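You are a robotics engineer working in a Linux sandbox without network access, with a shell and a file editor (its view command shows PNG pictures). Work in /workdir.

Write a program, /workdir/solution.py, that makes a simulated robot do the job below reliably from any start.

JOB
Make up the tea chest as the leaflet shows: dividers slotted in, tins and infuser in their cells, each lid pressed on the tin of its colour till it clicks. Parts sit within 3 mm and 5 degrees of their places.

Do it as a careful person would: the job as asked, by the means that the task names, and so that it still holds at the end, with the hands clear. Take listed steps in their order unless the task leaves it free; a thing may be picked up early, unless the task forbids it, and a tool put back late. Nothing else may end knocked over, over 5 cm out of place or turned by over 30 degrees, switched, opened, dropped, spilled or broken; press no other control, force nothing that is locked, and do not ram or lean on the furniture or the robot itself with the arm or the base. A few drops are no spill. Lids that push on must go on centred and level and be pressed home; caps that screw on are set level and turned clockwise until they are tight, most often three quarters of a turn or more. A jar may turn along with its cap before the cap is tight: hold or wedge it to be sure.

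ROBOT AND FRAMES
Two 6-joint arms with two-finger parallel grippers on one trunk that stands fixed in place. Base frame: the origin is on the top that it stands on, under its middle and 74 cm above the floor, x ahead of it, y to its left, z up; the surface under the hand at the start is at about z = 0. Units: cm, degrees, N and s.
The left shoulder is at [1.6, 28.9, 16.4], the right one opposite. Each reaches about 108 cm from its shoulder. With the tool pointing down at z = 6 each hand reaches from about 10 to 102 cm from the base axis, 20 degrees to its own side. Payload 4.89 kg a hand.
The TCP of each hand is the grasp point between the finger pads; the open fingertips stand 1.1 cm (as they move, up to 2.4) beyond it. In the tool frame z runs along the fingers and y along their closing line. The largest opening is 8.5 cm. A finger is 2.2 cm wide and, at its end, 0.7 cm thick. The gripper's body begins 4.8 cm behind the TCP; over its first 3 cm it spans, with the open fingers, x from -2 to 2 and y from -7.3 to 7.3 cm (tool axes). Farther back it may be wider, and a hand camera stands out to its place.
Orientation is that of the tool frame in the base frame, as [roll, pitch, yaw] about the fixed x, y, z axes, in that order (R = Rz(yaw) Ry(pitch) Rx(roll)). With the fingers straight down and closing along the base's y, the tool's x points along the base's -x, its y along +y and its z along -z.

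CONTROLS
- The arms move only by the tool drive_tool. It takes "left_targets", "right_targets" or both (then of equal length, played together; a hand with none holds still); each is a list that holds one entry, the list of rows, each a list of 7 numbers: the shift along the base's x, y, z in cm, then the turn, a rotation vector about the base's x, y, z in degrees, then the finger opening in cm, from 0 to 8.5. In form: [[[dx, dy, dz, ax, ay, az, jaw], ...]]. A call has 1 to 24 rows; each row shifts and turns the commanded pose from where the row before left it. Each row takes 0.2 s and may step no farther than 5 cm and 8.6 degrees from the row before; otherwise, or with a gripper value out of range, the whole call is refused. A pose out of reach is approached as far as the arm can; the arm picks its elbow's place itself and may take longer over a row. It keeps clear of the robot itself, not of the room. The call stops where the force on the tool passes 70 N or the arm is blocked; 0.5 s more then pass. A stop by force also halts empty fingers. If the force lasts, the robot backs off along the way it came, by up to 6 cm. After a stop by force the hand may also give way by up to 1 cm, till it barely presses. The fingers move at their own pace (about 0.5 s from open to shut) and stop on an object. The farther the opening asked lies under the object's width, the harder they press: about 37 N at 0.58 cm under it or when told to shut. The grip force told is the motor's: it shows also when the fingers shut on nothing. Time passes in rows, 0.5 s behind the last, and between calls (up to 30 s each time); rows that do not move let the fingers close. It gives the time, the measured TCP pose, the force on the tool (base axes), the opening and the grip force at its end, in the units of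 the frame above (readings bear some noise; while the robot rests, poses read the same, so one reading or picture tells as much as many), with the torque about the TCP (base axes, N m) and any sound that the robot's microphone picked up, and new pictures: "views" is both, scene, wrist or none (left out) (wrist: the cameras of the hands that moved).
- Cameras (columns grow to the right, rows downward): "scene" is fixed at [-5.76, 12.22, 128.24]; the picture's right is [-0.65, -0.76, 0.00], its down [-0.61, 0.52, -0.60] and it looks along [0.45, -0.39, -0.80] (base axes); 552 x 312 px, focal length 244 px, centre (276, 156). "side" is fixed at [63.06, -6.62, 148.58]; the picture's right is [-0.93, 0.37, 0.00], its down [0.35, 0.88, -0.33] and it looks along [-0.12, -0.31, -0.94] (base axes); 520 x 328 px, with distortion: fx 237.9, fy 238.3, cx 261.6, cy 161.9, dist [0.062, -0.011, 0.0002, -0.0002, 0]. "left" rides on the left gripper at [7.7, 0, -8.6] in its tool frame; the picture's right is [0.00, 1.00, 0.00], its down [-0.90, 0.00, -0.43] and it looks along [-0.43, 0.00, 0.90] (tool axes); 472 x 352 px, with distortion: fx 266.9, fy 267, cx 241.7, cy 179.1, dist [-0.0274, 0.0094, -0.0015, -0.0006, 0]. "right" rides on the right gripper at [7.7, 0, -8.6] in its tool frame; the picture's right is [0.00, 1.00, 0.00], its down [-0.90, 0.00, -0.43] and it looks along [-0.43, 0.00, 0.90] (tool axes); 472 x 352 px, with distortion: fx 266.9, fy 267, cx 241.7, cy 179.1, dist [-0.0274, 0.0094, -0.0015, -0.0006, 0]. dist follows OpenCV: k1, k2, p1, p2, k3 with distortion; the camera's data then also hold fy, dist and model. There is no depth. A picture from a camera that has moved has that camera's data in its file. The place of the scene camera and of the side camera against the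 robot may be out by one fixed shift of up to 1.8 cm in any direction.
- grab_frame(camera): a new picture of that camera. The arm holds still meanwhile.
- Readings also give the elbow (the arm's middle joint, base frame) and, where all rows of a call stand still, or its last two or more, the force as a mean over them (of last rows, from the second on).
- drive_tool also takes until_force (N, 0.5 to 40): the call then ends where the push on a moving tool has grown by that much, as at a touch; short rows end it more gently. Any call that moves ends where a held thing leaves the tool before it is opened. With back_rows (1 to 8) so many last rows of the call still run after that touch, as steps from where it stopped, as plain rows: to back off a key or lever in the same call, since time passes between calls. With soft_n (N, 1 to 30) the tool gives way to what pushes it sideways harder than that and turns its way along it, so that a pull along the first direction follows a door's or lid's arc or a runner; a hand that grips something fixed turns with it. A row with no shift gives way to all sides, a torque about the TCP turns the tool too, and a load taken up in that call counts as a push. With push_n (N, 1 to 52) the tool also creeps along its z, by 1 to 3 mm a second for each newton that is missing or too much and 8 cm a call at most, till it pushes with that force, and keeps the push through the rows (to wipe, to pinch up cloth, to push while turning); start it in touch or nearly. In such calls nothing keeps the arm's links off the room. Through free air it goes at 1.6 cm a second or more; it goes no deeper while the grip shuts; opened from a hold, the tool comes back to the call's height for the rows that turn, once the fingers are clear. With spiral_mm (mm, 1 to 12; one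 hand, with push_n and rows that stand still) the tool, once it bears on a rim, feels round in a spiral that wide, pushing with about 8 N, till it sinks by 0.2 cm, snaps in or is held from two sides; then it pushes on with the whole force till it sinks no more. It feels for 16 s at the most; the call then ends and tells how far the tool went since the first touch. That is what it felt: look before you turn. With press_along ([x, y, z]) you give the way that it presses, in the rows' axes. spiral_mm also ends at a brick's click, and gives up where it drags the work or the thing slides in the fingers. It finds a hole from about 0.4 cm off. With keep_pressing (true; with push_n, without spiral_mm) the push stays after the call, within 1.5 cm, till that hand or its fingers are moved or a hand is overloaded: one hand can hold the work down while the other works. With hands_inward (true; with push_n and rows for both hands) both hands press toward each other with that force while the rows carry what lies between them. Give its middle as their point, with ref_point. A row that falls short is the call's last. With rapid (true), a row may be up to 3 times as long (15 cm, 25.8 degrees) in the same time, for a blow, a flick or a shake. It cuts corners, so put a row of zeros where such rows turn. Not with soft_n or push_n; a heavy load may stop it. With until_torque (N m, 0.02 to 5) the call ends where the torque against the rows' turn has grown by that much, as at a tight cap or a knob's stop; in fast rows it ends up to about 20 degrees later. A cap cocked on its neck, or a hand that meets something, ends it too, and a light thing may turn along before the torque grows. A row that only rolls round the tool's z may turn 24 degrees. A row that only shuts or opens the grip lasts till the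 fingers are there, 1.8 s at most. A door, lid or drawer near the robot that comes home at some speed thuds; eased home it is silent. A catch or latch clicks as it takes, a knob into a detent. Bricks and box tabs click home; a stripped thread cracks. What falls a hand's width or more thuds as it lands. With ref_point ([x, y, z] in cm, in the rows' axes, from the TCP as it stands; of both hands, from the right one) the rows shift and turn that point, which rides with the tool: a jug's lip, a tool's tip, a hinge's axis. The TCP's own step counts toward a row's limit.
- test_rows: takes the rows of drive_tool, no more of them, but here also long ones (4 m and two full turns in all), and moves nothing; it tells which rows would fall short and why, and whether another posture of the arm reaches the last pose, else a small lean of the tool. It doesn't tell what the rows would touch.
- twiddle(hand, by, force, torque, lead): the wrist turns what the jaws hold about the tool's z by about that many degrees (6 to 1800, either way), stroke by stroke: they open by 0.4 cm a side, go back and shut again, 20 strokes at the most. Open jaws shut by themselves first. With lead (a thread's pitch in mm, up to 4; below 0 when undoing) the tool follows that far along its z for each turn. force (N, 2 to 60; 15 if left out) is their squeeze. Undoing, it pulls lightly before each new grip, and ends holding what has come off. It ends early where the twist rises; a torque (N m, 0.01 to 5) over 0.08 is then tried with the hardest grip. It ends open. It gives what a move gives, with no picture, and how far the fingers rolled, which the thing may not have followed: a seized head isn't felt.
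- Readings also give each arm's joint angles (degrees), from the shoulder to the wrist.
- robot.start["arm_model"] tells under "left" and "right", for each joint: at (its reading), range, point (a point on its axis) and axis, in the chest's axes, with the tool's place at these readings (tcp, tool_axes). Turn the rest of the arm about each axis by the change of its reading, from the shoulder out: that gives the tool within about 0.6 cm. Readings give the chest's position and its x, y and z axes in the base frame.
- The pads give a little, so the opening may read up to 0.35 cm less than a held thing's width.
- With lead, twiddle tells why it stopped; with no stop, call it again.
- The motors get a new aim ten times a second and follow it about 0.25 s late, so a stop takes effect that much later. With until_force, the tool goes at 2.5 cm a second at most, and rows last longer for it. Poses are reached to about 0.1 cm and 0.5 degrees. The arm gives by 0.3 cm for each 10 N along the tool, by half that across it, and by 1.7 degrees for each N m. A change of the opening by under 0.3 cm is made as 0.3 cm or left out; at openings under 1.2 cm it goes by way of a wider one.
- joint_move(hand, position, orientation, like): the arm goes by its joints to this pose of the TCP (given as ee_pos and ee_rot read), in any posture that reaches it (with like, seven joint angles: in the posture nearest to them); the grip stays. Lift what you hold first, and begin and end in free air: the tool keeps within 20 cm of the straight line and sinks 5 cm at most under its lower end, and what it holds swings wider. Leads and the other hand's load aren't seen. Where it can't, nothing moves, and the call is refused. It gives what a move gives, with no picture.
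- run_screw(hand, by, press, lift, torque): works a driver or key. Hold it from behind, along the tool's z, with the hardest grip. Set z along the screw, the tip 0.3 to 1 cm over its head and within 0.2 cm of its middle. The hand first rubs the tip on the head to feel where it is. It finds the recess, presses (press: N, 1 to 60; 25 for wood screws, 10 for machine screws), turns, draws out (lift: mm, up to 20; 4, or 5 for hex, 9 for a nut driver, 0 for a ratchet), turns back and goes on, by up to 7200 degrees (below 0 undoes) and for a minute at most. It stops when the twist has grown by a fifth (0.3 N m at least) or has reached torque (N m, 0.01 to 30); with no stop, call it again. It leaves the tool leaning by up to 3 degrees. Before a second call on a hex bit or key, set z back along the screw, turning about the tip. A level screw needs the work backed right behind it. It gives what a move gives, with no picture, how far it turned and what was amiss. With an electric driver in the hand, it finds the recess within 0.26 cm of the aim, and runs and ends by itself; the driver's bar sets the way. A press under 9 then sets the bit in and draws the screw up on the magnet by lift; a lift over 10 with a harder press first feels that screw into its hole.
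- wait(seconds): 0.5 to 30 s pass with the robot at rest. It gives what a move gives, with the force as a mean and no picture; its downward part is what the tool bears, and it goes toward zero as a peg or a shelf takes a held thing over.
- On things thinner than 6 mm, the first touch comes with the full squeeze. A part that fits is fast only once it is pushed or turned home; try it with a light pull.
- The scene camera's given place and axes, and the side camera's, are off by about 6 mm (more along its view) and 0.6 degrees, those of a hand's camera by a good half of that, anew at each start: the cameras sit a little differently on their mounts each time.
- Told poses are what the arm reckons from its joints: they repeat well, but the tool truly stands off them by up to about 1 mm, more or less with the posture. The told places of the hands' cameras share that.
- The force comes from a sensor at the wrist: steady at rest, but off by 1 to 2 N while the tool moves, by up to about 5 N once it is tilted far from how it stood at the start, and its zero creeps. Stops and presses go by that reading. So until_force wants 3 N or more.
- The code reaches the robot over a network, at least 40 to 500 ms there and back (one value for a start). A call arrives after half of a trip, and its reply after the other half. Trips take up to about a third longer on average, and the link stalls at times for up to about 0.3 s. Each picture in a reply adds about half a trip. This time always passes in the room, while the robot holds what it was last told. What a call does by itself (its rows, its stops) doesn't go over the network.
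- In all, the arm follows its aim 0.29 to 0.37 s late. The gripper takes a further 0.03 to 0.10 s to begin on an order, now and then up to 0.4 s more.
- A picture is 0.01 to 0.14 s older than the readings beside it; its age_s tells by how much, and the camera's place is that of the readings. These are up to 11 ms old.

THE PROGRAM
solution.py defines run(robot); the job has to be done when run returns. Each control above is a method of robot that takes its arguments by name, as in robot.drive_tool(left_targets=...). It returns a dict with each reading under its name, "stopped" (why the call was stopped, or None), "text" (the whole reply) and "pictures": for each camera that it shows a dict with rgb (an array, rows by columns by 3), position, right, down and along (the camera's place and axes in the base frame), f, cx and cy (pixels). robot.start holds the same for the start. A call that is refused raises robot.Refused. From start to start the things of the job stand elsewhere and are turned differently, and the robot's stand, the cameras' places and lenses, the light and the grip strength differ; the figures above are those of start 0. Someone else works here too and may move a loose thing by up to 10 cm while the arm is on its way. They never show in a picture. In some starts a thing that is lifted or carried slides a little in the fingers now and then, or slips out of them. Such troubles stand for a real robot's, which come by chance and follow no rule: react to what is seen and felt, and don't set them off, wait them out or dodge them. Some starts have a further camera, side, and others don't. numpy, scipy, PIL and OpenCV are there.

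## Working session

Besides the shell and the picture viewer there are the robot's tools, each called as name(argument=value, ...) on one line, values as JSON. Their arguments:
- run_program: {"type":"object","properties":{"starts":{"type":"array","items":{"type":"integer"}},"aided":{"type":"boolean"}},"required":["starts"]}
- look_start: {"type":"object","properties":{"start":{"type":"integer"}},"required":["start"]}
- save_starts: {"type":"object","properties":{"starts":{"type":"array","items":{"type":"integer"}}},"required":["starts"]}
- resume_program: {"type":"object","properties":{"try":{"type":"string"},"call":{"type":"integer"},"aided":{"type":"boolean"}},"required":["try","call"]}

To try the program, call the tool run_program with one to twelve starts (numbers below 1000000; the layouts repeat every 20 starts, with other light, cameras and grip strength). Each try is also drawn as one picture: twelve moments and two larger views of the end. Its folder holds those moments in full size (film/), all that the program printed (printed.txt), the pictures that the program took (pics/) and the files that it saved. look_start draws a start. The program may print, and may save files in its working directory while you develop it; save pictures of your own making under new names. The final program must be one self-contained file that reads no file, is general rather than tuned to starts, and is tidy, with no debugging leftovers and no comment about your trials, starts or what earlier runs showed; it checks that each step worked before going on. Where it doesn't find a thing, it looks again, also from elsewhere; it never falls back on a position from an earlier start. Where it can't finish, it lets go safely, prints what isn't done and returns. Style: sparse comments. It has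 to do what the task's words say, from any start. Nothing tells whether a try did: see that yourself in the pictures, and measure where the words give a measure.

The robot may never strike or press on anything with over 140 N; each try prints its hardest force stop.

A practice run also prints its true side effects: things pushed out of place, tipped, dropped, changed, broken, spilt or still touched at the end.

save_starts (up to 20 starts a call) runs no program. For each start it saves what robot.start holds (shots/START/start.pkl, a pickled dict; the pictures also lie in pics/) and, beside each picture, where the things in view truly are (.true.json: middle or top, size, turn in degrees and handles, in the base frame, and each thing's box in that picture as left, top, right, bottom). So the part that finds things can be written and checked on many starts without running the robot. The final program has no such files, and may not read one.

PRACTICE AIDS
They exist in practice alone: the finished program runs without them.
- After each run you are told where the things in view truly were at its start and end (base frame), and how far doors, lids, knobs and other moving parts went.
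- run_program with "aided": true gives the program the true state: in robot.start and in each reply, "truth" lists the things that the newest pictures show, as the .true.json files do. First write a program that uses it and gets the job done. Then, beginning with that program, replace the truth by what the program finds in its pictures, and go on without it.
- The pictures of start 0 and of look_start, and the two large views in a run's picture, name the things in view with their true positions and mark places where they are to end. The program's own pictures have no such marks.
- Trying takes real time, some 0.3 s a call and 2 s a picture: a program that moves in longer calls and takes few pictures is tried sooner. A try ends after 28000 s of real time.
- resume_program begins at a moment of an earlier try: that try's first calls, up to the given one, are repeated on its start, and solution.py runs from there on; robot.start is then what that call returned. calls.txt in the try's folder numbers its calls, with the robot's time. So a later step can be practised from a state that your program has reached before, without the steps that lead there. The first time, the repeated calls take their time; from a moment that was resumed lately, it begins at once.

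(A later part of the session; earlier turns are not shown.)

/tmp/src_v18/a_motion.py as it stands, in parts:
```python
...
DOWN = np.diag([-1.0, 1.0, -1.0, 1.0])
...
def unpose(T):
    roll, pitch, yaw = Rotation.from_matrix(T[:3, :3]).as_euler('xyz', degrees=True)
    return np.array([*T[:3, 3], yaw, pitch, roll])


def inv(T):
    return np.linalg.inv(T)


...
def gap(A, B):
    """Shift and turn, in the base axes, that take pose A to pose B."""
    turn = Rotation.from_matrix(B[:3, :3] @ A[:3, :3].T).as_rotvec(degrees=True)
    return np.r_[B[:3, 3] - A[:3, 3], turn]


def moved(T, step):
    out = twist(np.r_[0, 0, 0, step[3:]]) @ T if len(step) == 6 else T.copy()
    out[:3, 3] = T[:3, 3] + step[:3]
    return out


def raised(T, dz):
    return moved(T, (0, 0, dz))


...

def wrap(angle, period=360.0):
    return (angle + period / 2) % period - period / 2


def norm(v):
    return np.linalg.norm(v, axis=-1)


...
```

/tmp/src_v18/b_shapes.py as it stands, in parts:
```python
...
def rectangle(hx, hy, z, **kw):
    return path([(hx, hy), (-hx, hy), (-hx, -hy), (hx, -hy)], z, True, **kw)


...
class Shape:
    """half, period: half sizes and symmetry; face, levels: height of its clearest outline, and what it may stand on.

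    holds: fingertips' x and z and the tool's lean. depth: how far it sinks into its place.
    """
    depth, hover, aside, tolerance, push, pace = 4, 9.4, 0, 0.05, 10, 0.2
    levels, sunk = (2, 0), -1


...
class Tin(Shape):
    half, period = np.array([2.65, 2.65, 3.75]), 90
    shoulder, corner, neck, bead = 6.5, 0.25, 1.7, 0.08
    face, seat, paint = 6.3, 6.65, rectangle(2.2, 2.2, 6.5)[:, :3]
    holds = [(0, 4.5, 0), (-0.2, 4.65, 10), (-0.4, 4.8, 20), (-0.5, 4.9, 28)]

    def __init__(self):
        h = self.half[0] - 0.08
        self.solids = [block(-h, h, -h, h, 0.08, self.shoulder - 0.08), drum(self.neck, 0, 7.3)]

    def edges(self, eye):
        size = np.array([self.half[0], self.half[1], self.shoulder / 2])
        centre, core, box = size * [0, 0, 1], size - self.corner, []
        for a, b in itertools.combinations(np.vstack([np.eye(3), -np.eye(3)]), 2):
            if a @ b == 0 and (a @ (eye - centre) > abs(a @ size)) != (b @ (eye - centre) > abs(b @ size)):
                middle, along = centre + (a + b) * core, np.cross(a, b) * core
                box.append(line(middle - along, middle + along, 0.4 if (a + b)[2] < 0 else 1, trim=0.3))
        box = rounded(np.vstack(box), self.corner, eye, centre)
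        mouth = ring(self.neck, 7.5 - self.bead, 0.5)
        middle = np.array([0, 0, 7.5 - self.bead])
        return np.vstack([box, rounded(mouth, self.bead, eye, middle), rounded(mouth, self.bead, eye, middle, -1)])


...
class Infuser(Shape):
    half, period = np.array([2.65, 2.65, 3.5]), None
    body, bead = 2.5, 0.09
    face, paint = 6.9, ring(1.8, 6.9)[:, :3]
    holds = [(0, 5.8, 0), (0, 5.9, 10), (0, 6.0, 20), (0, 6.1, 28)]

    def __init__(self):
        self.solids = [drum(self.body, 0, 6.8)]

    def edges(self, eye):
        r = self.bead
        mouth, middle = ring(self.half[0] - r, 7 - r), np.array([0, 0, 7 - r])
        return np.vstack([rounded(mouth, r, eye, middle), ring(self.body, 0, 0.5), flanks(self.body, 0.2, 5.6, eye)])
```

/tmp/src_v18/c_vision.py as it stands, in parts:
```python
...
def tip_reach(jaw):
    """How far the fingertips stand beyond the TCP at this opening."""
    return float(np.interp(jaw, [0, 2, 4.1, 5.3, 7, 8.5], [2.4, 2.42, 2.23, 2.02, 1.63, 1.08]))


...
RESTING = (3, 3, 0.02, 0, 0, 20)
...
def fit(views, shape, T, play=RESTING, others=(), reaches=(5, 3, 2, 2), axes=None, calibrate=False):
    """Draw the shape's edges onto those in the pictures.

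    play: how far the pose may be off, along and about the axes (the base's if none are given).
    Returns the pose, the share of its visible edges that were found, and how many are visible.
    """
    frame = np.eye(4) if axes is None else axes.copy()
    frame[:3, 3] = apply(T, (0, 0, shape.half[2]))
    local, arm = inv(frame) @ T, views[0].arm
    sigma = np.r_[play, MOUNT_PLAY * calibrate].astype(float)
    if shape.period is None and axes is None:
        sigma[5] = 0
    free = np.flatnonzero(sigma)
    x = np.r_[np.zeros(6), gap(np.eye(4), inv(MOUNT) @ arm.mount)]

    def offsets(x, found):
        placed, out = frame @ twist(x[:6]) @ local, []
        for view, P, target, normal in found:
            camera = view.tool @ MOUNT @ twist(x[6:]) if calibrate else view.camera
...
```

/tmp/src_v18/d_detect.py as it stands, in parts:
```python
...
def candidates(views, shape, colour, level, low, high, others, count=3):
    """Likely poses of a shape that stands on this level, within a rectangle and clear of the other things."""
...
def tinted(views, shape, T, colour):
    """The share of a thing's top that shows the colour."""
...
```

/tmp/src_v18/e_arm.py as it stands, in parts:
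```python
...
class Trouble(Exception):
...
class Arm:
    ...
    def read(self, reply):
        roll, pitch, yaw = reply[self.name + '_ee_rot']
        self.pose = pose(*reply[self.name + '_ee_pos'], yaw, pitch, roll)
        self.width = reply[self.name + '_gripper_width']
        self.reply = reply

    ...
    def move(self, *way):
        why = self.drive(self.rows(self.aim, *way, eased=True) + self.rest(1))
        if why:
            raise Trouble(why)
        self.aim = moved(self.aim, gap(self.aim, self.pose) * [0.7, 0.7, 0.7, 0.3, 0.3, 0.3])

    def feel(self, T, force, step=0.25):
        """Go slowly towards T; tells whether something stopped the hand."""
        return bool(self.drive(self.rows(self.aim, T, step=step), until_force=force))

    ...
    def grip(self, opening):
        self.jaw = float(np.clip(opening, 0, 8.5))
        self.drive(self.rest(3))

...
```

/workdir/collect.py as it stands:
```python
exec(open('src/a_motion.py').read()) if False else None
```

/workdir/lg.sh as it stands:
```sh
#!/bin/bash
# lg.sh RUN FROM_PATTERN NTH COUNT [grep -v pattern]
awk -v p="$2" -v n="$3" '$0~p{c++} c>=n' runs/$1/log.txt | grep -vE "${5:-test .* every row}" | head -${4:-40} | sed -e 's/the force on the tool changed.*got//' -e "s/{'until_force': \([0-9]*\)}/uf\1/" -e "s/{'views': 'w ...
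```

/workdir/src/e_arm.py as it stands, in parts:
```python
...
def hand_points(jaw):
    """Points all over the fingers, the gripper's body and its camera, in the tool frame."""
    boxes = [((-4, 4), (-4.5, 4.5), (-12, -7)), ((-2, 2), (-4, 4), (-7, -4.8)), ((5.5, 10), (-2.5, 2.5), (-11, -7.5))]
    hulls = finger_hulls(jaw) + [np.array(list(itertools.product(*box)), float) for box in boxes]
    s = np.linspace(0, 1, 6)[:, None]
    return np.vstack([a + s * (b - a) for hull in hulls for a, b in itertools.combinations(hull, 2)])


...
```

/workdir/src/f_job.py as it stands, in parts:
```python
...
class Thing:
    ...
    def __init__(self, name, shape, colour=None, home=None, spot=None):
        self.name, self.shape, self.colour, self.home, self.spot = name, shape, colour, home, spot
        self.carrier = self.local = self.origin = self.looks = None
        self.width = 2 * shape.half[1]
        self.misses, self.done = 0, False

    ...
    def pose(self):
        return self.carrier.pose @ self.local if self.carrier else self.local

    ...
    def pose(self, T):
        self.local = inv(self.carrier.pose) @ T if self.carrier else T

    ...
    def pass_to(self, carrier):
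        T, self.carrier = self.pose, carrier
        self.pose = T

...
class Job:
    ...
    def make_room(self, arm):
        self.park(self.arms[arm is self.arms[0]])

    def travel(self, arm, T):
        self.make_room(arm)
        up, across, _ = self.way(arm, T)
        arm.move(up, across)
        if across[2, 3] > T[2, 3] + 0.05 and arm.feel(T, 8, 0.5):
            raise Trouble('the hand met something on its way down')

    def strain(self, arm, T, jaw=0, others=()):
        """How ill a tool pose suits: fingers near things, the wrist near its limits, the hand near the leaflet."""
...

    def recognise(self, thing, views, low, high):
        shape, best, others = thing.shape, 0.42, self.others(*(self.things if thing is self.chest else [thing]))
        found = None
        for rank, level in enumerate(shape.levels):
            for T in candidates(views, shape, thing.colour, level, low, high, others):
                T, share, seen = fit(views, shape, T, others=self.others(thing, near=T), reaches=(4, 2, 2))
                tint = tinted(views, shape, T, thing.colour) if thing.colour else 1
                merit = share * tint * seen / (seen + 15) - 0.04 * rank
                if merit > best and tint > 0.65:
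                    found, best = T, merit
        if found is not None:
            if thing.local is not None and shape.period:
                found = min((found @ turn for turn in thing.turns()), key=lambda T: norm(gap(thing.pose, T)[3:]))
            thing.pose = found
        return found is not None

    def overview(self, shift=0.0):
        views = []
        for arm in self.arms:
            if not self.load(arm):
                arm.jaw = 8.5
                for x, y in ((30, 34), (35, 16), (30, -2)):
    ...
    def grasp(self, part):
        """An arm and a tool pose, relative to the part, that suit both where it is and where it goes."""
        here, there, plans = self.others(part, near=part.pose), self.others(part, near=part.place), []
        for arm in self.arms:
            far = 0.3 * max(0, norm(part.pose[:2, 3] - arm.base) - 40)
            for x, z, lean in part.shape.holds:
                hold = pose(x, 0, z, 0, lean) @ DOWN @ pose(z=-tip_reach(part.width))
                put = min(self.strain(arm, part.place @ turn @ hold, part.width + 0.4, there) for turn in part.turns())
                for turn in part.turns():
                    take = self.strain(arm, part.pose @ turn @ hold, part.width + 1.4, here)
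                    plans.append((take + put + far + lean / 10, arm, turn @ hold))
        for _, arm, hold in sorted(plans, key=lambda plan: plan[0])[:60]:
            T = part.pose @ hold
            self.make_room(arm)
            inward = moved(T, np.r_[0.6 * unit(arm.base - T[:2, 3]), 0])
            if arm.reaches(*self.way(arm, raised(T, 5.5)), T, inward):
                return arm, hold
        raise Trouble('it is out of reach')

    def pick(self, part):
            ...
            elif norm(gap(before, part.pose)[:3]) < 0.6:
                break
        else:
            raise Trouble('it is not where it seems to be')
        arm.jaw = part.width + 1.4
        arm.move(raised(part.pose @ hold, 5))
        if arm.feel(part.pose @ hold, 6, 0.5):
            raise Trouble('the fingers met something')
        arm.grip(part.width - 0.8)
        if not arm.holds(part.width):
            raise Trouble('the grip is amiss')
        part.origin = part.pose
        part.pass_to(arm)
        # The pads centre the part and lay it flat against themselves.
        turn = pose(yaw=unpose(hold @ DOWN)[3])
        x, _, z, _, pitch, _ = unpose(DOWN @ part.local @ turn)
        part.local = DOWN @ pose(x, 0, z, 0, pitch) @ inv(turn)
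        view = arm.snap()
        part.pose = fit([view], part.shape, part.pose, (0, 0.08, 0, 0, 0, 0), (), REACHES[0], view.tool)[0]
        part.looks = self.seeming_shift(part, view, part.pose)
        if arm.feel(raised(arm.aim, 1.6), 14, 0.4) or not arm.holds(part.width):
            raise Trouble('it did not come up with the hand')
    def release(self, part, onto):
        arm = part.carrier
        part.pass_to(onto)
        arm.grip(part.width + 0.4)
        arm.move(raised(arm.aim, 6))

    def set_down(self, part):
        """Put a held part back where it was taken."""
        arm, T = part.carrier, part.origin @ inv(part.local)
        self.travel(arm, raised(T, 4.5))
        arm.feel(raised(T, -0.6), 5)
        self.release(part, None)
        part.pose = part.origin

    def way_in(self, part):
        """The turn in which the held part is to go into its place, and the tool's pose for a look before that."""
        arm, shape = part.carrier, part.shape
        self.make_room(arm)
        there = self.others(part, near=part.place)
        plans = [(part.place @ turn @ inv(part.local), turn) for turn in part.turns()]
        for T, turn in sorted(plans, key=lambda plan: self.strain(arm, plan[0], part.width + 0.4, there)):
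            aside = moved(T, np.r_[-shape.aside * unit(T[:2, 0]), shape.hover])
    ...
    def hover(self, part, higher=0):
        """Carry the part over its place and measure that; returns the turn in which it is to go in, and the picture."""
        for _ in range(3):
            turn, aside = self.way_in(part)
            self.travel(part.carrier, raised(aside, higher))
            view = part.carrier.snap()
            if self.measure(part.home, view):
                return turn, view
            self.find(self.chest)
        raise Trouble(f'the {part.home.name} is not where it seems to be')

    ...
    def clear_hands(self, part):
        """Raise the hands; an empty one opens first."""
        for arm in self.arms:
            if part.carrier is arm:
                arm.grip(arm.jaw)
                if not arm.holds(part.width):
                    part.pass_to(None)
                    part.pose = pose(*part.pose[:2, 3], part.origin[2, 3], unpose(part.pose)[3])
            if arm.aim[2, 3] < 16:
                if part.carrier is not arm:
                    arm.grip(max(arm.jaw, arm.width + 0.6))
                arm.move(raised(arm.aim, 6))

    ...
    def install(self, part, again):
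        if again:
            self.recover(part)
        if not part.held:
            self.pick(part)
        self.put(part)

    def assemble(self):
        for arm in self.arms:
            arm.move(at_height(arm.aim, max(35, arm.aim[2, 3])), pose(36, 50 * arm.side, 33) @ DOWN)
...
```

```bash
cd /workdir && python - <<'EOF'
def sub(path, a, b):
    s=open(path).read(); assert s.count(a)==1,(path,a,s.count(a)); open(path,'w').write(s.replace(a,b))
B='src/b_shapes.py'
sub(B,"""    levels, sunk = (2, 0), -1
""","""    levels, sunk, squeeze, slanted_holds = (2, 0), -1, 0.8, []
""")
sub(B,"""    holds = [(0, 4.5, 0), (-0.2, 4.65, 10), (-0.4, 4.8, 20), (-0.5, 4.9, 28)]
""","""    holds = [(0, 4.5, 0), (-0.2, 4.65, 10), (-0.4, 4.8, 20), (-0.5, 4.9, 28)]
    slanted_holds = [(-0.8, 3.8, 50)]
""")
sub(B,"""    holds = [(0, 5.8, 0), (0, 5.9, 10), (0, 6.0, 20), (0, 6.1, 28)]
""","""    holds = [(0, 5.8, 0), (0, 5.9, 10), (0, 6.0, 20), (0, 6.1, 28)]
    squeeze, slanted_holds = 0.35, [(-0.8, 3.6, 50)]
""")
open(B,'a').write('''

class Lying(Shape):
    """The plan of a shape that has fallen on its side; stances are that shape's poses in it."""
    period = 180

    def __init__(self, shape):
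        r, _, h = shape.half
        self.half, self.face = np.array([h, r, r]), 2 * r - 0.2 if shape.period else r
        self.paint = rectangle(h - 1.5, r - 1.3, self.face)[:, :3]
        self.stances = [pose(yaw=yaw) @ pose(-h, 0, r, 0, 90) for yaw in (0, 180)]

    def edges(self, eye):
        return rectangle(*self.half[:2], self.face)
''')
sub('src/c_vision.py',"if shape.period is None and axes is None:","if shape.period is None and axes is None and upright(T):")
sub('src/a_motion.py',"def wrap(angle","def upright(T):\n    return T[2, 2] > 0.7\n\n\ndef wrap(angle")
sub('src/e_arm.py',"((-4, 4), (-4.5, 4.5), (-12, -7))","((-4, 4), (-4.5, 4.5), (-17, -7))")
J='src/f_job.py'
sub(J,"""    def recognise(self, thing, views, low, high):
        shape, best, others = thing.shape, 0.42, self.others(*(self.things if thing is self.chest else [thing]))
        found = None
        for rank, level in enumerate(shape.levels):
            for T in candidates(views, shape, thing.colour, level, low, high, others):
                T, share, seen = fit(views, shape, T, others=self.others(thing, near=T), reaches=(4, 2, 2))
                tint = tinted(views, shape, T, thing.colour) if thing.colour else 1
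                merit = share * tint * seen / (seen + 15) - 0.04 * rank
                if merit > best and tint > 0.65:
                    found, best = T, merit
        if found is not None:
            if thing.local is not None and shape.period:
                found = min((found @ turn for turn in thing.turns()), key=lambda T: norm(gap(thing.pose, T)[3:]))
            thing.pose = found
        return found is not None
""","""    def recognise(self, thing, views, low, high):
        shape, others = thing.shape, [] if thing is self.chest else self.others(thing)
        found, best = None, 0.42
        for rank, level in enumerate(shape.levels):
            guesses = candidates(views, shape, thing.colour, level, low, high, others)
            if thing.dropped and shape.slanted_holds:
                plans = candidates(views, Lying(shape), thing.colour, level, low, high, others)
                guesses += [T @ stance for T in plans for stance in Lying(shape).stances]
            for T in guesses:
                reaches = (4, 2, 2) if upright(T) else (6, 4, 3, 2, 2)
                T, share, seen = fit(views, shape, T, RESTING, self.others(thing, near=T), reaches)
                tint = tinted(views, shape, T, thing.colour) if thing.colour else 1
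                merit = share * tint * seen / (seen + 15) - 0.04 * rank
                if merit > best and tint > 0.65:
                    found, best = T, merit
        if found is not None:
            if thing is self.chest and thing.local is not None:
                found = min((found @ turn for turn in thing.turns()), key=lambda T: norm(gap(thing.pose, T)[3:]))
            thing.pose = found
        return found is not None
""")
sub(J,"self.misses, self.done = 0, False","self.misses, self.dropped, self.done = 0, False, False")
sub(J,"""        here, there, plans = self.others(part, near=part.pose), self.others(part, near=part.place), []
        for arm in self.arms:
            far = 0.3 * max(0, norm(part.pose[:2, 3] - arm.base) - 40)
            for x, z, lean in part.shape.holds:
                hold = pose(x, 0, z, 0, lean) @ DOWN @ pose(z=-tip_reach(part.width))
                put = min(self.strain(arm, part.place @ turn @ hold, part.width + 0.4, there) for turn in part.turns())
                for turn in part.turns():
""","""        holds, turns, goal = part.shape.holds, part.turns(), part.place
        if not upright(part.pose):
            holds, turns, goal = part.shape.slanted_holds, [pose(yaw=180)], part.origin
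        here, there, plans = self.others(part, near=part.pose), self.others(part, near=goal), []
        for arm in self.arms:
            far = 0.3 * max(0, norm(part.pose[:2, 3] - arm.base) - 40)
            for x, z, lean in holds:
                hold = pose(x, 0, z, 0, lean) @ DOWN @ pose(z=-tip_reach(part.width))
                put = min(self.strain(arm, goal @ turn @ hold, part.width + 0.4, there) for turn in part.turns())
                for turn in turns:
""")
sub(J,"arm.grip(part.width - 0.8)","arm.grip(part.width - part.shape.squeeze)")
sub(J,"""        part.origin = part.pose
        part.pass_to(arm)
""","""        if upright(part.pose):
            part.origin = part.pose
        part.pass_to(arm)
""")
sub(J,"""        \"\"\"Put a held part back where it was taken.\"\"\"
        arm, T = part.carrier, part.origin @ inv(part.local)
        self.travel(arm, raised(T, 4.5))
        arm.feel(raised(T, -0.6), 5)
        self.release(part, None)
        part.pose = part.origin

    def way_in(self, part):
        \"\"\"The turn in which the held part is to go into its place, and the tool's pose for a look before that.\"\"\"
        arm, shape = part.carrier, part.shape
        self.make_room(arm)
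        there = self.others(part, near=part.place)
        plans = [(part.place @ turn @ inv(part.local), turn) for turn in part.turns()]
""","""        \"\"\"Put a held part back where it last stood.\"\"\"
        arm, spot = part.carrier, part.origin @ self.way_in(part, part.origin)[0]
        T = spot @ inv(part.local)
        self.travel(arm, raised(T, 4.5))
        arm.feel(raised(T, -0.6), 5)
        self.release(part, None)
        part.pose = spot

    def way_in(self, part, place):
        \"\"\"The turn in which the held part is to go to this place, and the tool's pose for a look before that.\"\"\"
        arm, shape = part.carrier, part.shape
        self.make_room(arm)
        there = self.others(part, near=place)
        plans = [(place @ turn @ inv(part.local), turn) for turn in part.turns()]
""")
sub(J,"turn, aside = self.way_in(part)","turn, aside = self.way_in(part, part.place)")
sub(J,"""        arm = part.carrier
        part.pass_to(onto)
        arm.grip(part.width + 0.4)""","""        arm = part.carrier
        part.pass_to(onto)
        if isinstance(part.shape, Lid):
            # Jaws that open on a seated lid can jolt it into latching before it is pressed home.
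            arm.move(raised(arm.aim, 0.15))
        arm.grip(part.width + 0.4)""")
sub(J,"""                    part.pass_to(None)
                    part.pose = pose(*part.pose[:2, 3], part.origin[2, 3], unpose(part.pose)[3])
""","""                    part.pass_to(None)
                    part.pose, part.dropped = moved(part.origin, (part.pose - part.origin)[:3, 3] * [1, 1, 0]), True
""")
sub(J,"""            self.pick(part)
        self.put(part)
""","""            self.pick(part)
        if not upright(part.pose):
            raise Trouble('it has fallen over and must be stood up first')
        self.put(part)
""")
EOF
cat >> src/z_debug.py <<'EOF'
def lay(job, part, x, y, level, yaw):
    holds = part.shape.holds; part.shape.holds = part.shape.slanted_holds
    spot, part.spot = part.spot, inv(part.home.pose) @ part.pose
    job.pick(part); part.shape.holds = holds; part.spot = spot
    arm = part.carrier
    L = pose(x, y, level, yaw) @ Lying(part.shape).stances[0]
    T = min((L @ t @ inv(part.local) for t in part.turns()), key=lambda T: T[2, 2] + abs(T[2, 1]))
    job.travel(arm, raised(T, 5)); arm.feel(raised(T, -1), 4); arm.grip(7.5); arm.move(raised(arm.aim, 9))
    part.pass_to(None); part.pose = part.origin; part.dropped = True
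EOF
sed -n 376,382p runs/023_start13/calls.txt; python rb.py 023_start13 71 "p = job.parts[-1]
lay(job, p, 36, 22, 2, 140)
job.overview()
c = np.array([36, 22, 4.6])
for yaw, lean, d in ((0,25,38),(0,25,24),(60,-10,26),(-60,-10,26),(120,-10,26),(-120,-10,26)):
    job.look_from(left, [viewpoint(c, d, yaw, lean)])
persist('infuser', lambda again: job.install(p, True), 4)
job.leave()"
```

```text
376 857.2 s drive_tool
377 859.3 s drive_tool
378 864.0 s drive_tool
379 866.1 s drive_tool
380 871.7 s drive_tool
381 872.0 s test_rows
382 875.5 s drive_tool
```

resume_program(try="023_start13", call=383, aided=true)

```text
start 13: the program ran to its end; ended at 898 s after 10 calls; force stops 0; side effects: chest infuser is still touched; picture: runs/027_start13/film.png
truly, at the start (base frame, cm): wooden tea chest middle [31.9, -3.7, 2.4], turned 25.0 degrees; long divider middle [46.3, -28.5, 2.8], turned -93.0 degrees; short divider middle [35.3, -27.9, 2.8], turned -93.0 degrees; short divider middle [40.8, -28.2, 2.8], turned -93.0 degrees; red tea tin middle [21.6, 22.0, 5.8], turned -107.0 degrees; blue tea tin middle [33.2, 28.9, 5.8], turned -107.0 degrees; green tea tin middle [38.8, 16.6, 5.8], turned -107.0 degrees; yellow tea tin middle [30.2, 19.3, 5.8], turned -107.0 degrees; purple tea tin middle [24.6, 31.6, 5.8], turned -107.0 degrees; tea infuser middle [41.8, 26.2, 5.5], turned -107.0 degrees; red tin lid middle [29.7, -35.1, 2.8], turned -93.0 degrees; blue tin lid middle [24.4, -23.4, 2.8], turned -93.0 degrees; green tin lid middle [30.6, -20.1, 2.8], turned -93.0 degrees; yellow tin lid middle [23.9, -31.0, 2.8], turned -93.0 degrees; purple tin lid middle [30.1, -27.6, 2.8], turned -93.0 degrees; tea chest leaflet middle [64.7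, 7.6, 13.3], turned -96.0 degrees
truly, at the end (base frame, cm): wooden tea chest middle [31.9, -3.7, 2.4], turned 25.0 degrees; long divider middle [31.9, -3.7, 2.8], turned -155.0 degrees; short divider middle [29.1, -5.0, 2.8], turned -65.0 degrees; short divider middle [34.7, -2.4, 2.8], turned -65.0 degrees; red tea tin middle [25.1, -3.4, 4.6], turned -155.0 degrees; blue tea tin middle [30.6, -0.9, 4.6], turned -65.0 degrees; green tea tin middle [36.2, 1.6, 4.6], turned -65.0 degrees; yellow tea tin middle [27.6, -9.0, 4.6], turned -155.0 degrees; purple tea tin middle [38.7, -3.8, 4.6], turned -156.0 degrees; tea infuser middle [36.7, 22.5, 9.0], turned -125.0 degrees; red tin lid middle [25.1, -3.4, 8.2], turned -38.0 degrees; blue tin lid middle [30.6, -0.9, 8.2], turned -68.0 degrees; green tin lid middle [36.2, 1.6, 8.2], turned -68.0 degrees; yellow tin lid middle [27.6, -9.0, 8.2], turned -39.0 degrees; purple tin lid middle [38.7, -3.8, 8.2], turned -39.0 degrees; tea tin board middle [31.7, 24.1, 1.0], turned -107.0 degrees
~~~~~^^^^^^^^^^^^
  File "solution.py", line 582, in move
    raise Trouble(why)
<run_path>.Trouble: the arm fell short
```

```bash
cd /workdir; ./lg.sh 027_start13 PICK 1 30 | cut -c1-200
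```

```text
PICK infuser
 #2 t882 l 19 [ 0.59 -0.48 -2.61] -> [ 42.4 25.64 12.74 -45. 50. 0. ] w 7.8 g 0.0 F [0.5, -0.3, 2.4] 
 #3 t883 l 1 [-0.06 0. -0.33] uf8 -> [ 42.37 25.65 12.43 -45. 50. 0. ] w 7.8 g 0.1 F [0.8, -0.1, 2.4] 
 #4 t884 l 2 [0. 0. 0.] pic -> [ 42.38 25.65 12.44 -45. 50. 0. ] w 7.8 g 0.0 F [0.9, -0.5, 2.2] 
 view 0
 fit Infuser [0] [41.82 26.14 2. 0. 0. 0. ] d [ 0.04 -0.03 0. 0. 0. 0. ] share 0.82 seen 64
 fit Infuser [0] [41.82 26.14 2. 0. 0. 0. ] d [ 0.04 -0.03 0. 0. 0. 0. ] share 0.82 seen 64
 #5 t887 l 5 [ 0.04 -0.03 -0.5 ] -> [ 42.36 25.66 11.89 -45. 50. 0. ] w 6.72 g 0.1 F [0.7, -0.4, 3.2] 
 #6 t890 l 10 [-0.01 -0.03 -4.99] uf6 -> [ 42.4 25.65 6.98 -45. 50. 0. ] w 6.72 g 0.0 F [1.0, -0.4, 2.3] 
 #7 t892 l 3 [0. 0. 0.] -> [ 42.4 25.65 6.98 -45. 50. 0. ] w 5.04 g 17.7 F [0.8, -0.5, 2.5] STOP 3 (left hand): the held thing left the tool; the commanded pose is now the measured one 
 #8 t892 l 2 [0. 0. 0.] pic -> [ 42.4 25.65 6.96 -45. 50. 0. ] w 5.04 g 3.7 F [0.5, -0.4, 2.1] STOP 2 (left hand): the held thing left the tool; the commanded pose is now the measured one 
 view 1 ([-0.16, 0.21, 0.02]), 'tilt', 0, [2.0, 9.1])
 fit Infuser [1] [41.89 26.22 1.98 -0. 0. 0. ] d [ 0.03 0.03 0. 0. -0. -0. ] share 0.31 seen 42
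 fit Infuser [1] [41.87 26.23 1.91 -0. 0. 0. ] d [-0.02 0.01 -0.07 -0. -0. -0. ] share 0.32 seen 42
 fit Infuser [1] [41.71 26.4 1.48 -0. 0. 0. ] d [-0.18 0.18 -0.5 -0. -0. -0. ] share 0.64 seen 45
 APPARENT infuser held [0.11 0. 0.55 0.64]
 #9 t894 l 4 [0. 0. 1.6] uf14 -> [ 42.36 25.7 8.5 -45. 50. 0. ] w 5.04 g 3.2 F [0.8, -0.4, 1.3] 
 #10 t898 l 19 [-7.56 -2.73 1.85] -> [ 35.81 23.29 10.23 -40.9 -29.1 0.3 ] w 5.04 g 3.6 F [-0.6, -1.1, 0.0] 
 TILTED {'name': 'tea infuser', 'centre': [36.7, 22.5, 9.0], 'size': [5.3, 5.3, 7.0], 'yaw': -125.0, 'tilt': 80, 'foot_top_z': [4.8, 13.2]}
Traceback (most recent call last):
 File "solution.py", line 1181, in run
 _run(Proxy(robot))
 ~~~~^^^^^^^^^^^^^^
 File "solution.py", line 1209, in _run
 lay(job, p, 36, 22, 2, 140)
 ~~~^^^^^^^^^^^^^^^^^^^^^^^^
 File "solution.py", line 1195, in lay
 job.travel(arm, raised(T, 5)); arm.feel(raised(T, -1), 4); arm.grip(7.5); arm.move(raised(arm.aim, 9))
 ~~~~~~~~~~^^^^^^^^^^^^^^^^^^^
 File "solution.py", line 724, in travel
```

```bash
cd /workdir; ls; wc -l src/*.py; cat build.sh; cat src/a_motion.py src/b_shapes.py
```

```text
__pycache__
build.sh
collect.py
dev.py
dev0.py
explore1.py
lg.sh
mounts.pkl
pics
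rb.py
runs
shots
show.py
show_layouts.py
solution.py
src
start0
t1.py
t10.py
t11.py
t12.py
t13.py
t14.py
t15.py
t16.py
t17.py
t2.py
t3.py
t4.py
t5.py
t6.py
t7.py
t8.py
t9.py
v
   73 src/a_motion.py
  184 src/b_shapes.py
  151 src/c_vision.py
   95 src/d_detect.py
  122 src/e_arm.py
  476 src/f_job.py
   95 src/z_debug.py
 1196 total
#!/bin/bash
cd /workdir
if [ "$1" = final ]; then cat src/[a-y]_*.py > solution.py; else cat src/[a-z]_*.py > solution.py; fi
python -m py_compile solution.py && wc -l solution.py
import itertools
import math

import cv2
import numpy as np
from scipy import fft
from scipy.spatial.transform import Rotation

DOWN = np.diag([-1.0, 1.0, -1.0, 1.0])
WRIST = (0, 0, -24)


def pose(x=0.0, y=0.0, z=0.0, yaw=0.0, pitch=0.0, roll=0.0):
    T = np.eye(4)
    T[:3, :3] = Rotation.from_euler('xyz', [roll, pitch, yaw], degrees=True).as_matrix()
    T[:3, 3] = x, y, z
    return T


def unpose(T):
    roll, pitch, yaw = Rotation.from_matrix(T[:3, :3]).as_euler('xyz', degrees=True)
    return np.array([*T[:3, 3], yaw, pitch, roll])


def inv(T):
    return np.linalg.inv(T)


def apply(T, points):
    return np.asarray(points, float) @ T[:3, :3].T + T[:3, 3]


def twist(v):
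    T = np.eye(4)
    T[:3, :3] = Rotation.from_rotvec(v[3:], degrees=True).as_matrix()
    T[:3, 3] = v[:3]
    return T


def gap(A, B):
    """Shift and turn, in the base axes, that take pose A to pose B."""
    turn = Rotation.from_matrix(B[:3, :3] @ A[:3, :3].T).as_rotvec(degrees=True)
    return np.r_[B[:3, 3] - A[:3, 3], turn]


def moved(T, step):
    out = twist(np.r_[0, 0, 0, step[3:]]) @ T if len(step) == 6 else T.copy()
    out[:3, 3] = T[:3, 3] + step[:3]
    return out


def raised(T, dz):
    return moved(T, (0, 0, dz))


def at_height(T, z):
    return raised(T, z - T[2, 3])


def upright(T):
    return T[2, 2] > 0.7


def wrap(angle, period=360.0):
    return (angle + period / 2) % period - period / 2


def norm(v):
    return np.linalg.norm(v, axis=-1)


def unit(v):
    return v / np.maximum(norm(v), 1e-9)[..., None]


# Shapes: each has its origin in the middle of its underside, z up.

def block(x0, x1, y0, y1, z0, z1):
    return np.vstack([np.eye(3), -np.eye(3)]), np.array([x1, y1, z1, -x0, -y0, -z0], float)


def drum(r, z0, z1):
    a = np.radians(np.arange(0, 360, 15))
    sides = np.c_[np.cos(a), np.sin(a), 0 * a]
    return np.vstack([sides, [0, 0, 1], [0, 0, -1]]), np.r_[np.full(len(a), r * 0.991), z1, -z0]


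def crosses(solid, points, eye, grow):
    """Which lines of sight from the points to the eye pass through the solid."""
    A, b = solid
    room, rate = b + grow - points @ A.T, (eye - points) @ A.T
    t = room / np.where(np.abs(rate) < 1e-9, 1e-9, rate)
    first = np.where(rate <= -1e-9, t, 0).max(1)
    last = np.where(rate > -1e-9, t, 1).min(1)
    return first < last


def line(a, b, weight=1.0, trim=0.12, step=0.25):
    """Edge samples, one per row: point, tangent, weight."""
    a, b = np.array(a, float), np.array(b, float)
    length, t = norm(b - a), unit(b - a)
    n = max(2, int((length - 2 * trim) / step) + 1)
    s = np.linspace(trim, length - trim, n)[:, None]
    return np.c_[a + s * t, np.tile(t, (n, 1)), np.full(n, weight)]


def path(corners, z, closed=False, **kw):
    ends = list(corners) + list(corners[:1] if closed else [])
    return np.vstack([line((*a, z), (*b, z), **kw) for a, b in zip(ends, ends[1:])])


def rectangle(hx, hy, z, **kw):
    return path([(hx, hy), (-hx, hy), (-hx, -hy), (hx, -hy)], z, True, **kw)


def ring(r, z, weight=1.0, n=60):
    a = np.linspace(0, 2 * np.pi, n, endpoint=False)
    return np.c_[r * np.cos(a), r * np.sin(a), np.full(n, z), -np.sin(a), np.cos(a), 0 * a, np.full(n, weight)]


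def rounded(edges, radius, eye, middle, side=1):
    """Outline of round edges whose cores are given, on the side away from the middle."""
    P = edges[:, :3]
    out = unit(np.cross(edges[:, 3:6], P - eye))
    out *= side * np.sign(((P - middle) * out).sum(1))[:, None]
    return np.c_[P + radius * out, edges[:, 3:]]


def flanks(r, z0, z1, eye, weight=1.0):
    far = norm(eye[:2])
    if far < 1.2 * r:
        return np.zeros((0, 7))
    angles = math.atan2(eye[1], eye[0]) + np.array([-1, 1]) * math.acos(r / far)
    return np.vstack([line((r * math.cos(a), r * math.sin(a), z0), (r * math.cos(a), r * math.sin(a), z1), weight)
                      for a in angles])


QUADRANTS = ((1, 1), (-1, 1), (-1, -1), (1, -1))
PITCH, FLOOR, RIM, WALL = 6.1, 0.8, 4.8, 6.3


class Shape:
    """half, period: half sizes and symmetry; face, levels: height of its clearest outline, and what it may stand on.

    holds: fingertips' x and z and the tool's lean. depth: how far it sinks into its place.
    """
    depth, hover, aside, tolerance, push, pace = 4, 9.4, 0, 0.05, 10, 0.2
    levels, sunk, squeeze, slanted_holds = (2, 0), -1, 0.8, []


class Chest(Shape):
    half, period = np.array([9.8, 6.75, RIM / 2]), 180
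    inner, groove = (8.9, 5.85), (0.3, 0.4)
    face, levels = RIM, (0,)

    def __init__(self):
        (X, Y, _), (x, y) = self.half, self.inner
        self.solids = [block(-X, X, -Y, Y, 0, FLOOR), block(x, X, -Y, Y, 0, RIM), block(-X, -x, -Y, Y, 0, RIM),
                       block(-X, X, y, Y, 0, RIM), block(-X, X, -Y, -y, 0, RIM)]

    def edges(self, eye):
        (X, Y, _), (x, y), (w, d) = self.half, self.inner, self.groove
        rows = [rectangle(X, Y, RIM)]
        for sx, sy in QUADRANTS:
            c = PITCH / 2
            rows += [path([(sx * x, sy * w), (sx * x, sy * y), (sx * (c + w), sy * y)], RIM, trim=0.25),
                     line((sx * (c - w), sy * y, RIM), (0, sy * y, RIM), trim=0.2),
                     line((sx * X, sy * Y, 0.3), (sx * X, sy * Y, RIM), 0.5, trim=0.3)]
        return np.vstack(rows)


class Divider(Shape):
    period, face, levels, sunk = 180, 4, (0.8, 0, 2), 2.25
    hover, tolerance, push = 5.5, 0.025, 12

    def __init__(self, length, notches):
        self.half, self.notches = np.array([length / 2, 0.25, 2.0]), notches
        self.solids = [block(-length / 2, length / 2, -0.25, 0.25, 0, 4)]
        self.holds = [(-0.9, 2.0, 19)] if notches else [(-2.3, 1.9, lean) for lean in (0, 12, 22)]

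    def edges(self, eye):
        X, Y, _ = self.half
        stops = [-X] + [c + s * 0.4 for c in self.notches for s in (-1, 1)] + [X]
        rows = [line((a, y, 4), (b, y, 4), trim=0.2) for a, b in zip(stops[::2], stops[1::2]) for y in (-Y, Y)]
        rows += [line((x, -Y, z), (x, Y, z), 3.0, trim=0.18, step=0.06) for x in (-X, X) for z in (0.05, 4)]
        rows += [line((sx * X, sy * Y, 0), (sx * X, sy * Y, 4), 0.5, trim=0.3) for sx, sy in QUADRANTS]
        return np.vstack(rows)


class Tin(Shape):
    half, period = np.array([2.65, 2.65, 3.75]), 90
    shoulder, corner, neck, bead = 6.5, 0.25, 1.7, 0.08
    face, seat, paint = 6.3, 6.65, rectangle(2.2, 2.2, 6.5)[:, :3]
    holds = [(0, 4.5, 0), (-0.2, 4.65, 10), (-0.4, 4.8, 20), (-0.5, 4.9, 28)]
    slanted_holds = [(-0.8, 3.8, 50)]

    def __init__(self):
        h = self.half[0] - 0.08
        self.solids = [block(-h, h, -h, h, 0.08, self.shoulder - 0.08), drum(self.neck, 0, 7.3)]

    def edges(self, eye):
        size = np.array([self.half[0], self.half[1], self.shoulder / 2])
        centre, core, box = size * [0, 0, 1], size - self.corner, []
        for a, b in itertools.combinations(np.vstack([np.eye(3), -np.eye(3)]), 2):
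            if a @ b == 0 and (a @ (eye - centre) > abs(a @ size)) != (b @ (eye - centre) > abs(b @ size)):
                middle, along = centre + (a + b) * core, np.cross(a, b) * core
                box.append(line(middle - along, middle + along, 0.4 if (a + b)[2] < 0 else 1, trim=0.3))
        box = rounded(np.vstack(box), self.corner, eye, centre)
        mouth = ring(self.neck, 7.5 - self.bead, 0.5)
        middle = np.array([0, 0, 7.5 - self.bead])
        return np.vstack([box, rounded(mouth, self.bead, eye, middle), rounded(mouth, self.bead, eye, middle, -1)])


class Lid(Shape):
    half, period = np.array([2.05, 2.05, 0.75]), None
    corner, brim = 0.06, 1.42
    face, paint = 1.36, ring(1.5, 1.5)[:, :3]
    depth, hover, aside, tolerance, push, pace = 0.85, 3.2, 4.5, 0.03, 4, 0.07
    holds = [(0, 0.4, 0), (0, 0.5, 10), (0.1, 0.6, 18), (0.2, 0.65, 25), (0.2, 0.75, 30)]

    def __init__(self):
        self.solids = [drum(self.half[0] - 0.03, 0.03, self.brim - 0.03)]

    def edges(self, eye):
        R, r = self.half[0], self.corner
        rims = np.vstack([ring(R - r, self.brim - r), ring(R - r, r)])
        return np.vstack([rounded(rims, r, eye, np.array([0, 0, self.brim / 2])), flanks(R, r, self.brim - r, eye)])


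class Infuser(Shape):
    half, period = np.array([2.65, 2.65, 3.5]), None
    body, bead = 2.5, 0.09
    face, paint = 6.9, ring(1.8, 6.9)[:, :3]
    holds = [(0, 5.8, 0), (0, 5.9, 10), (0, 6.0, 20), (0, 6.1, 28)]
    squeeze, slanted_holds = 0.35, [(-0.8, 3.6, 50)]

    def __init__(self):
        self.solids = [drum(self.body, 0, 6.8)]

    def edges(self, eye):
        r = self.bead
        mouth, middle = ring(self.half[0] - r, 7 - r), np.array([0, 0, 7 - r])
        return np.vstack([rounded(mouth, r, eye, middle), ring(self.body, 0, 0.5), flanks(self.body, 0.2, 5.6, eye)])


class Lying(Shape):
    """The plan of a shape that has fallen on its side; stances are that shape's poses in it."""
    period = 180

    def __init__(self, shape):
        r, _, h = shape.half
        self.half, self.face = np.array([h, r, r]), 2 * r - 0.2 if shape.period else r
        self.paint = rectangle(h - 1.5, r - 1.3, self.face)[:, :3]
        self.stances = [pose(yaw=yaw) @ pose(-h, 0, r, 0, 90) for yaw in (0, 180)]

    def edges(self, eye):
        return rectangle(*self.half[:2], self.face)
```

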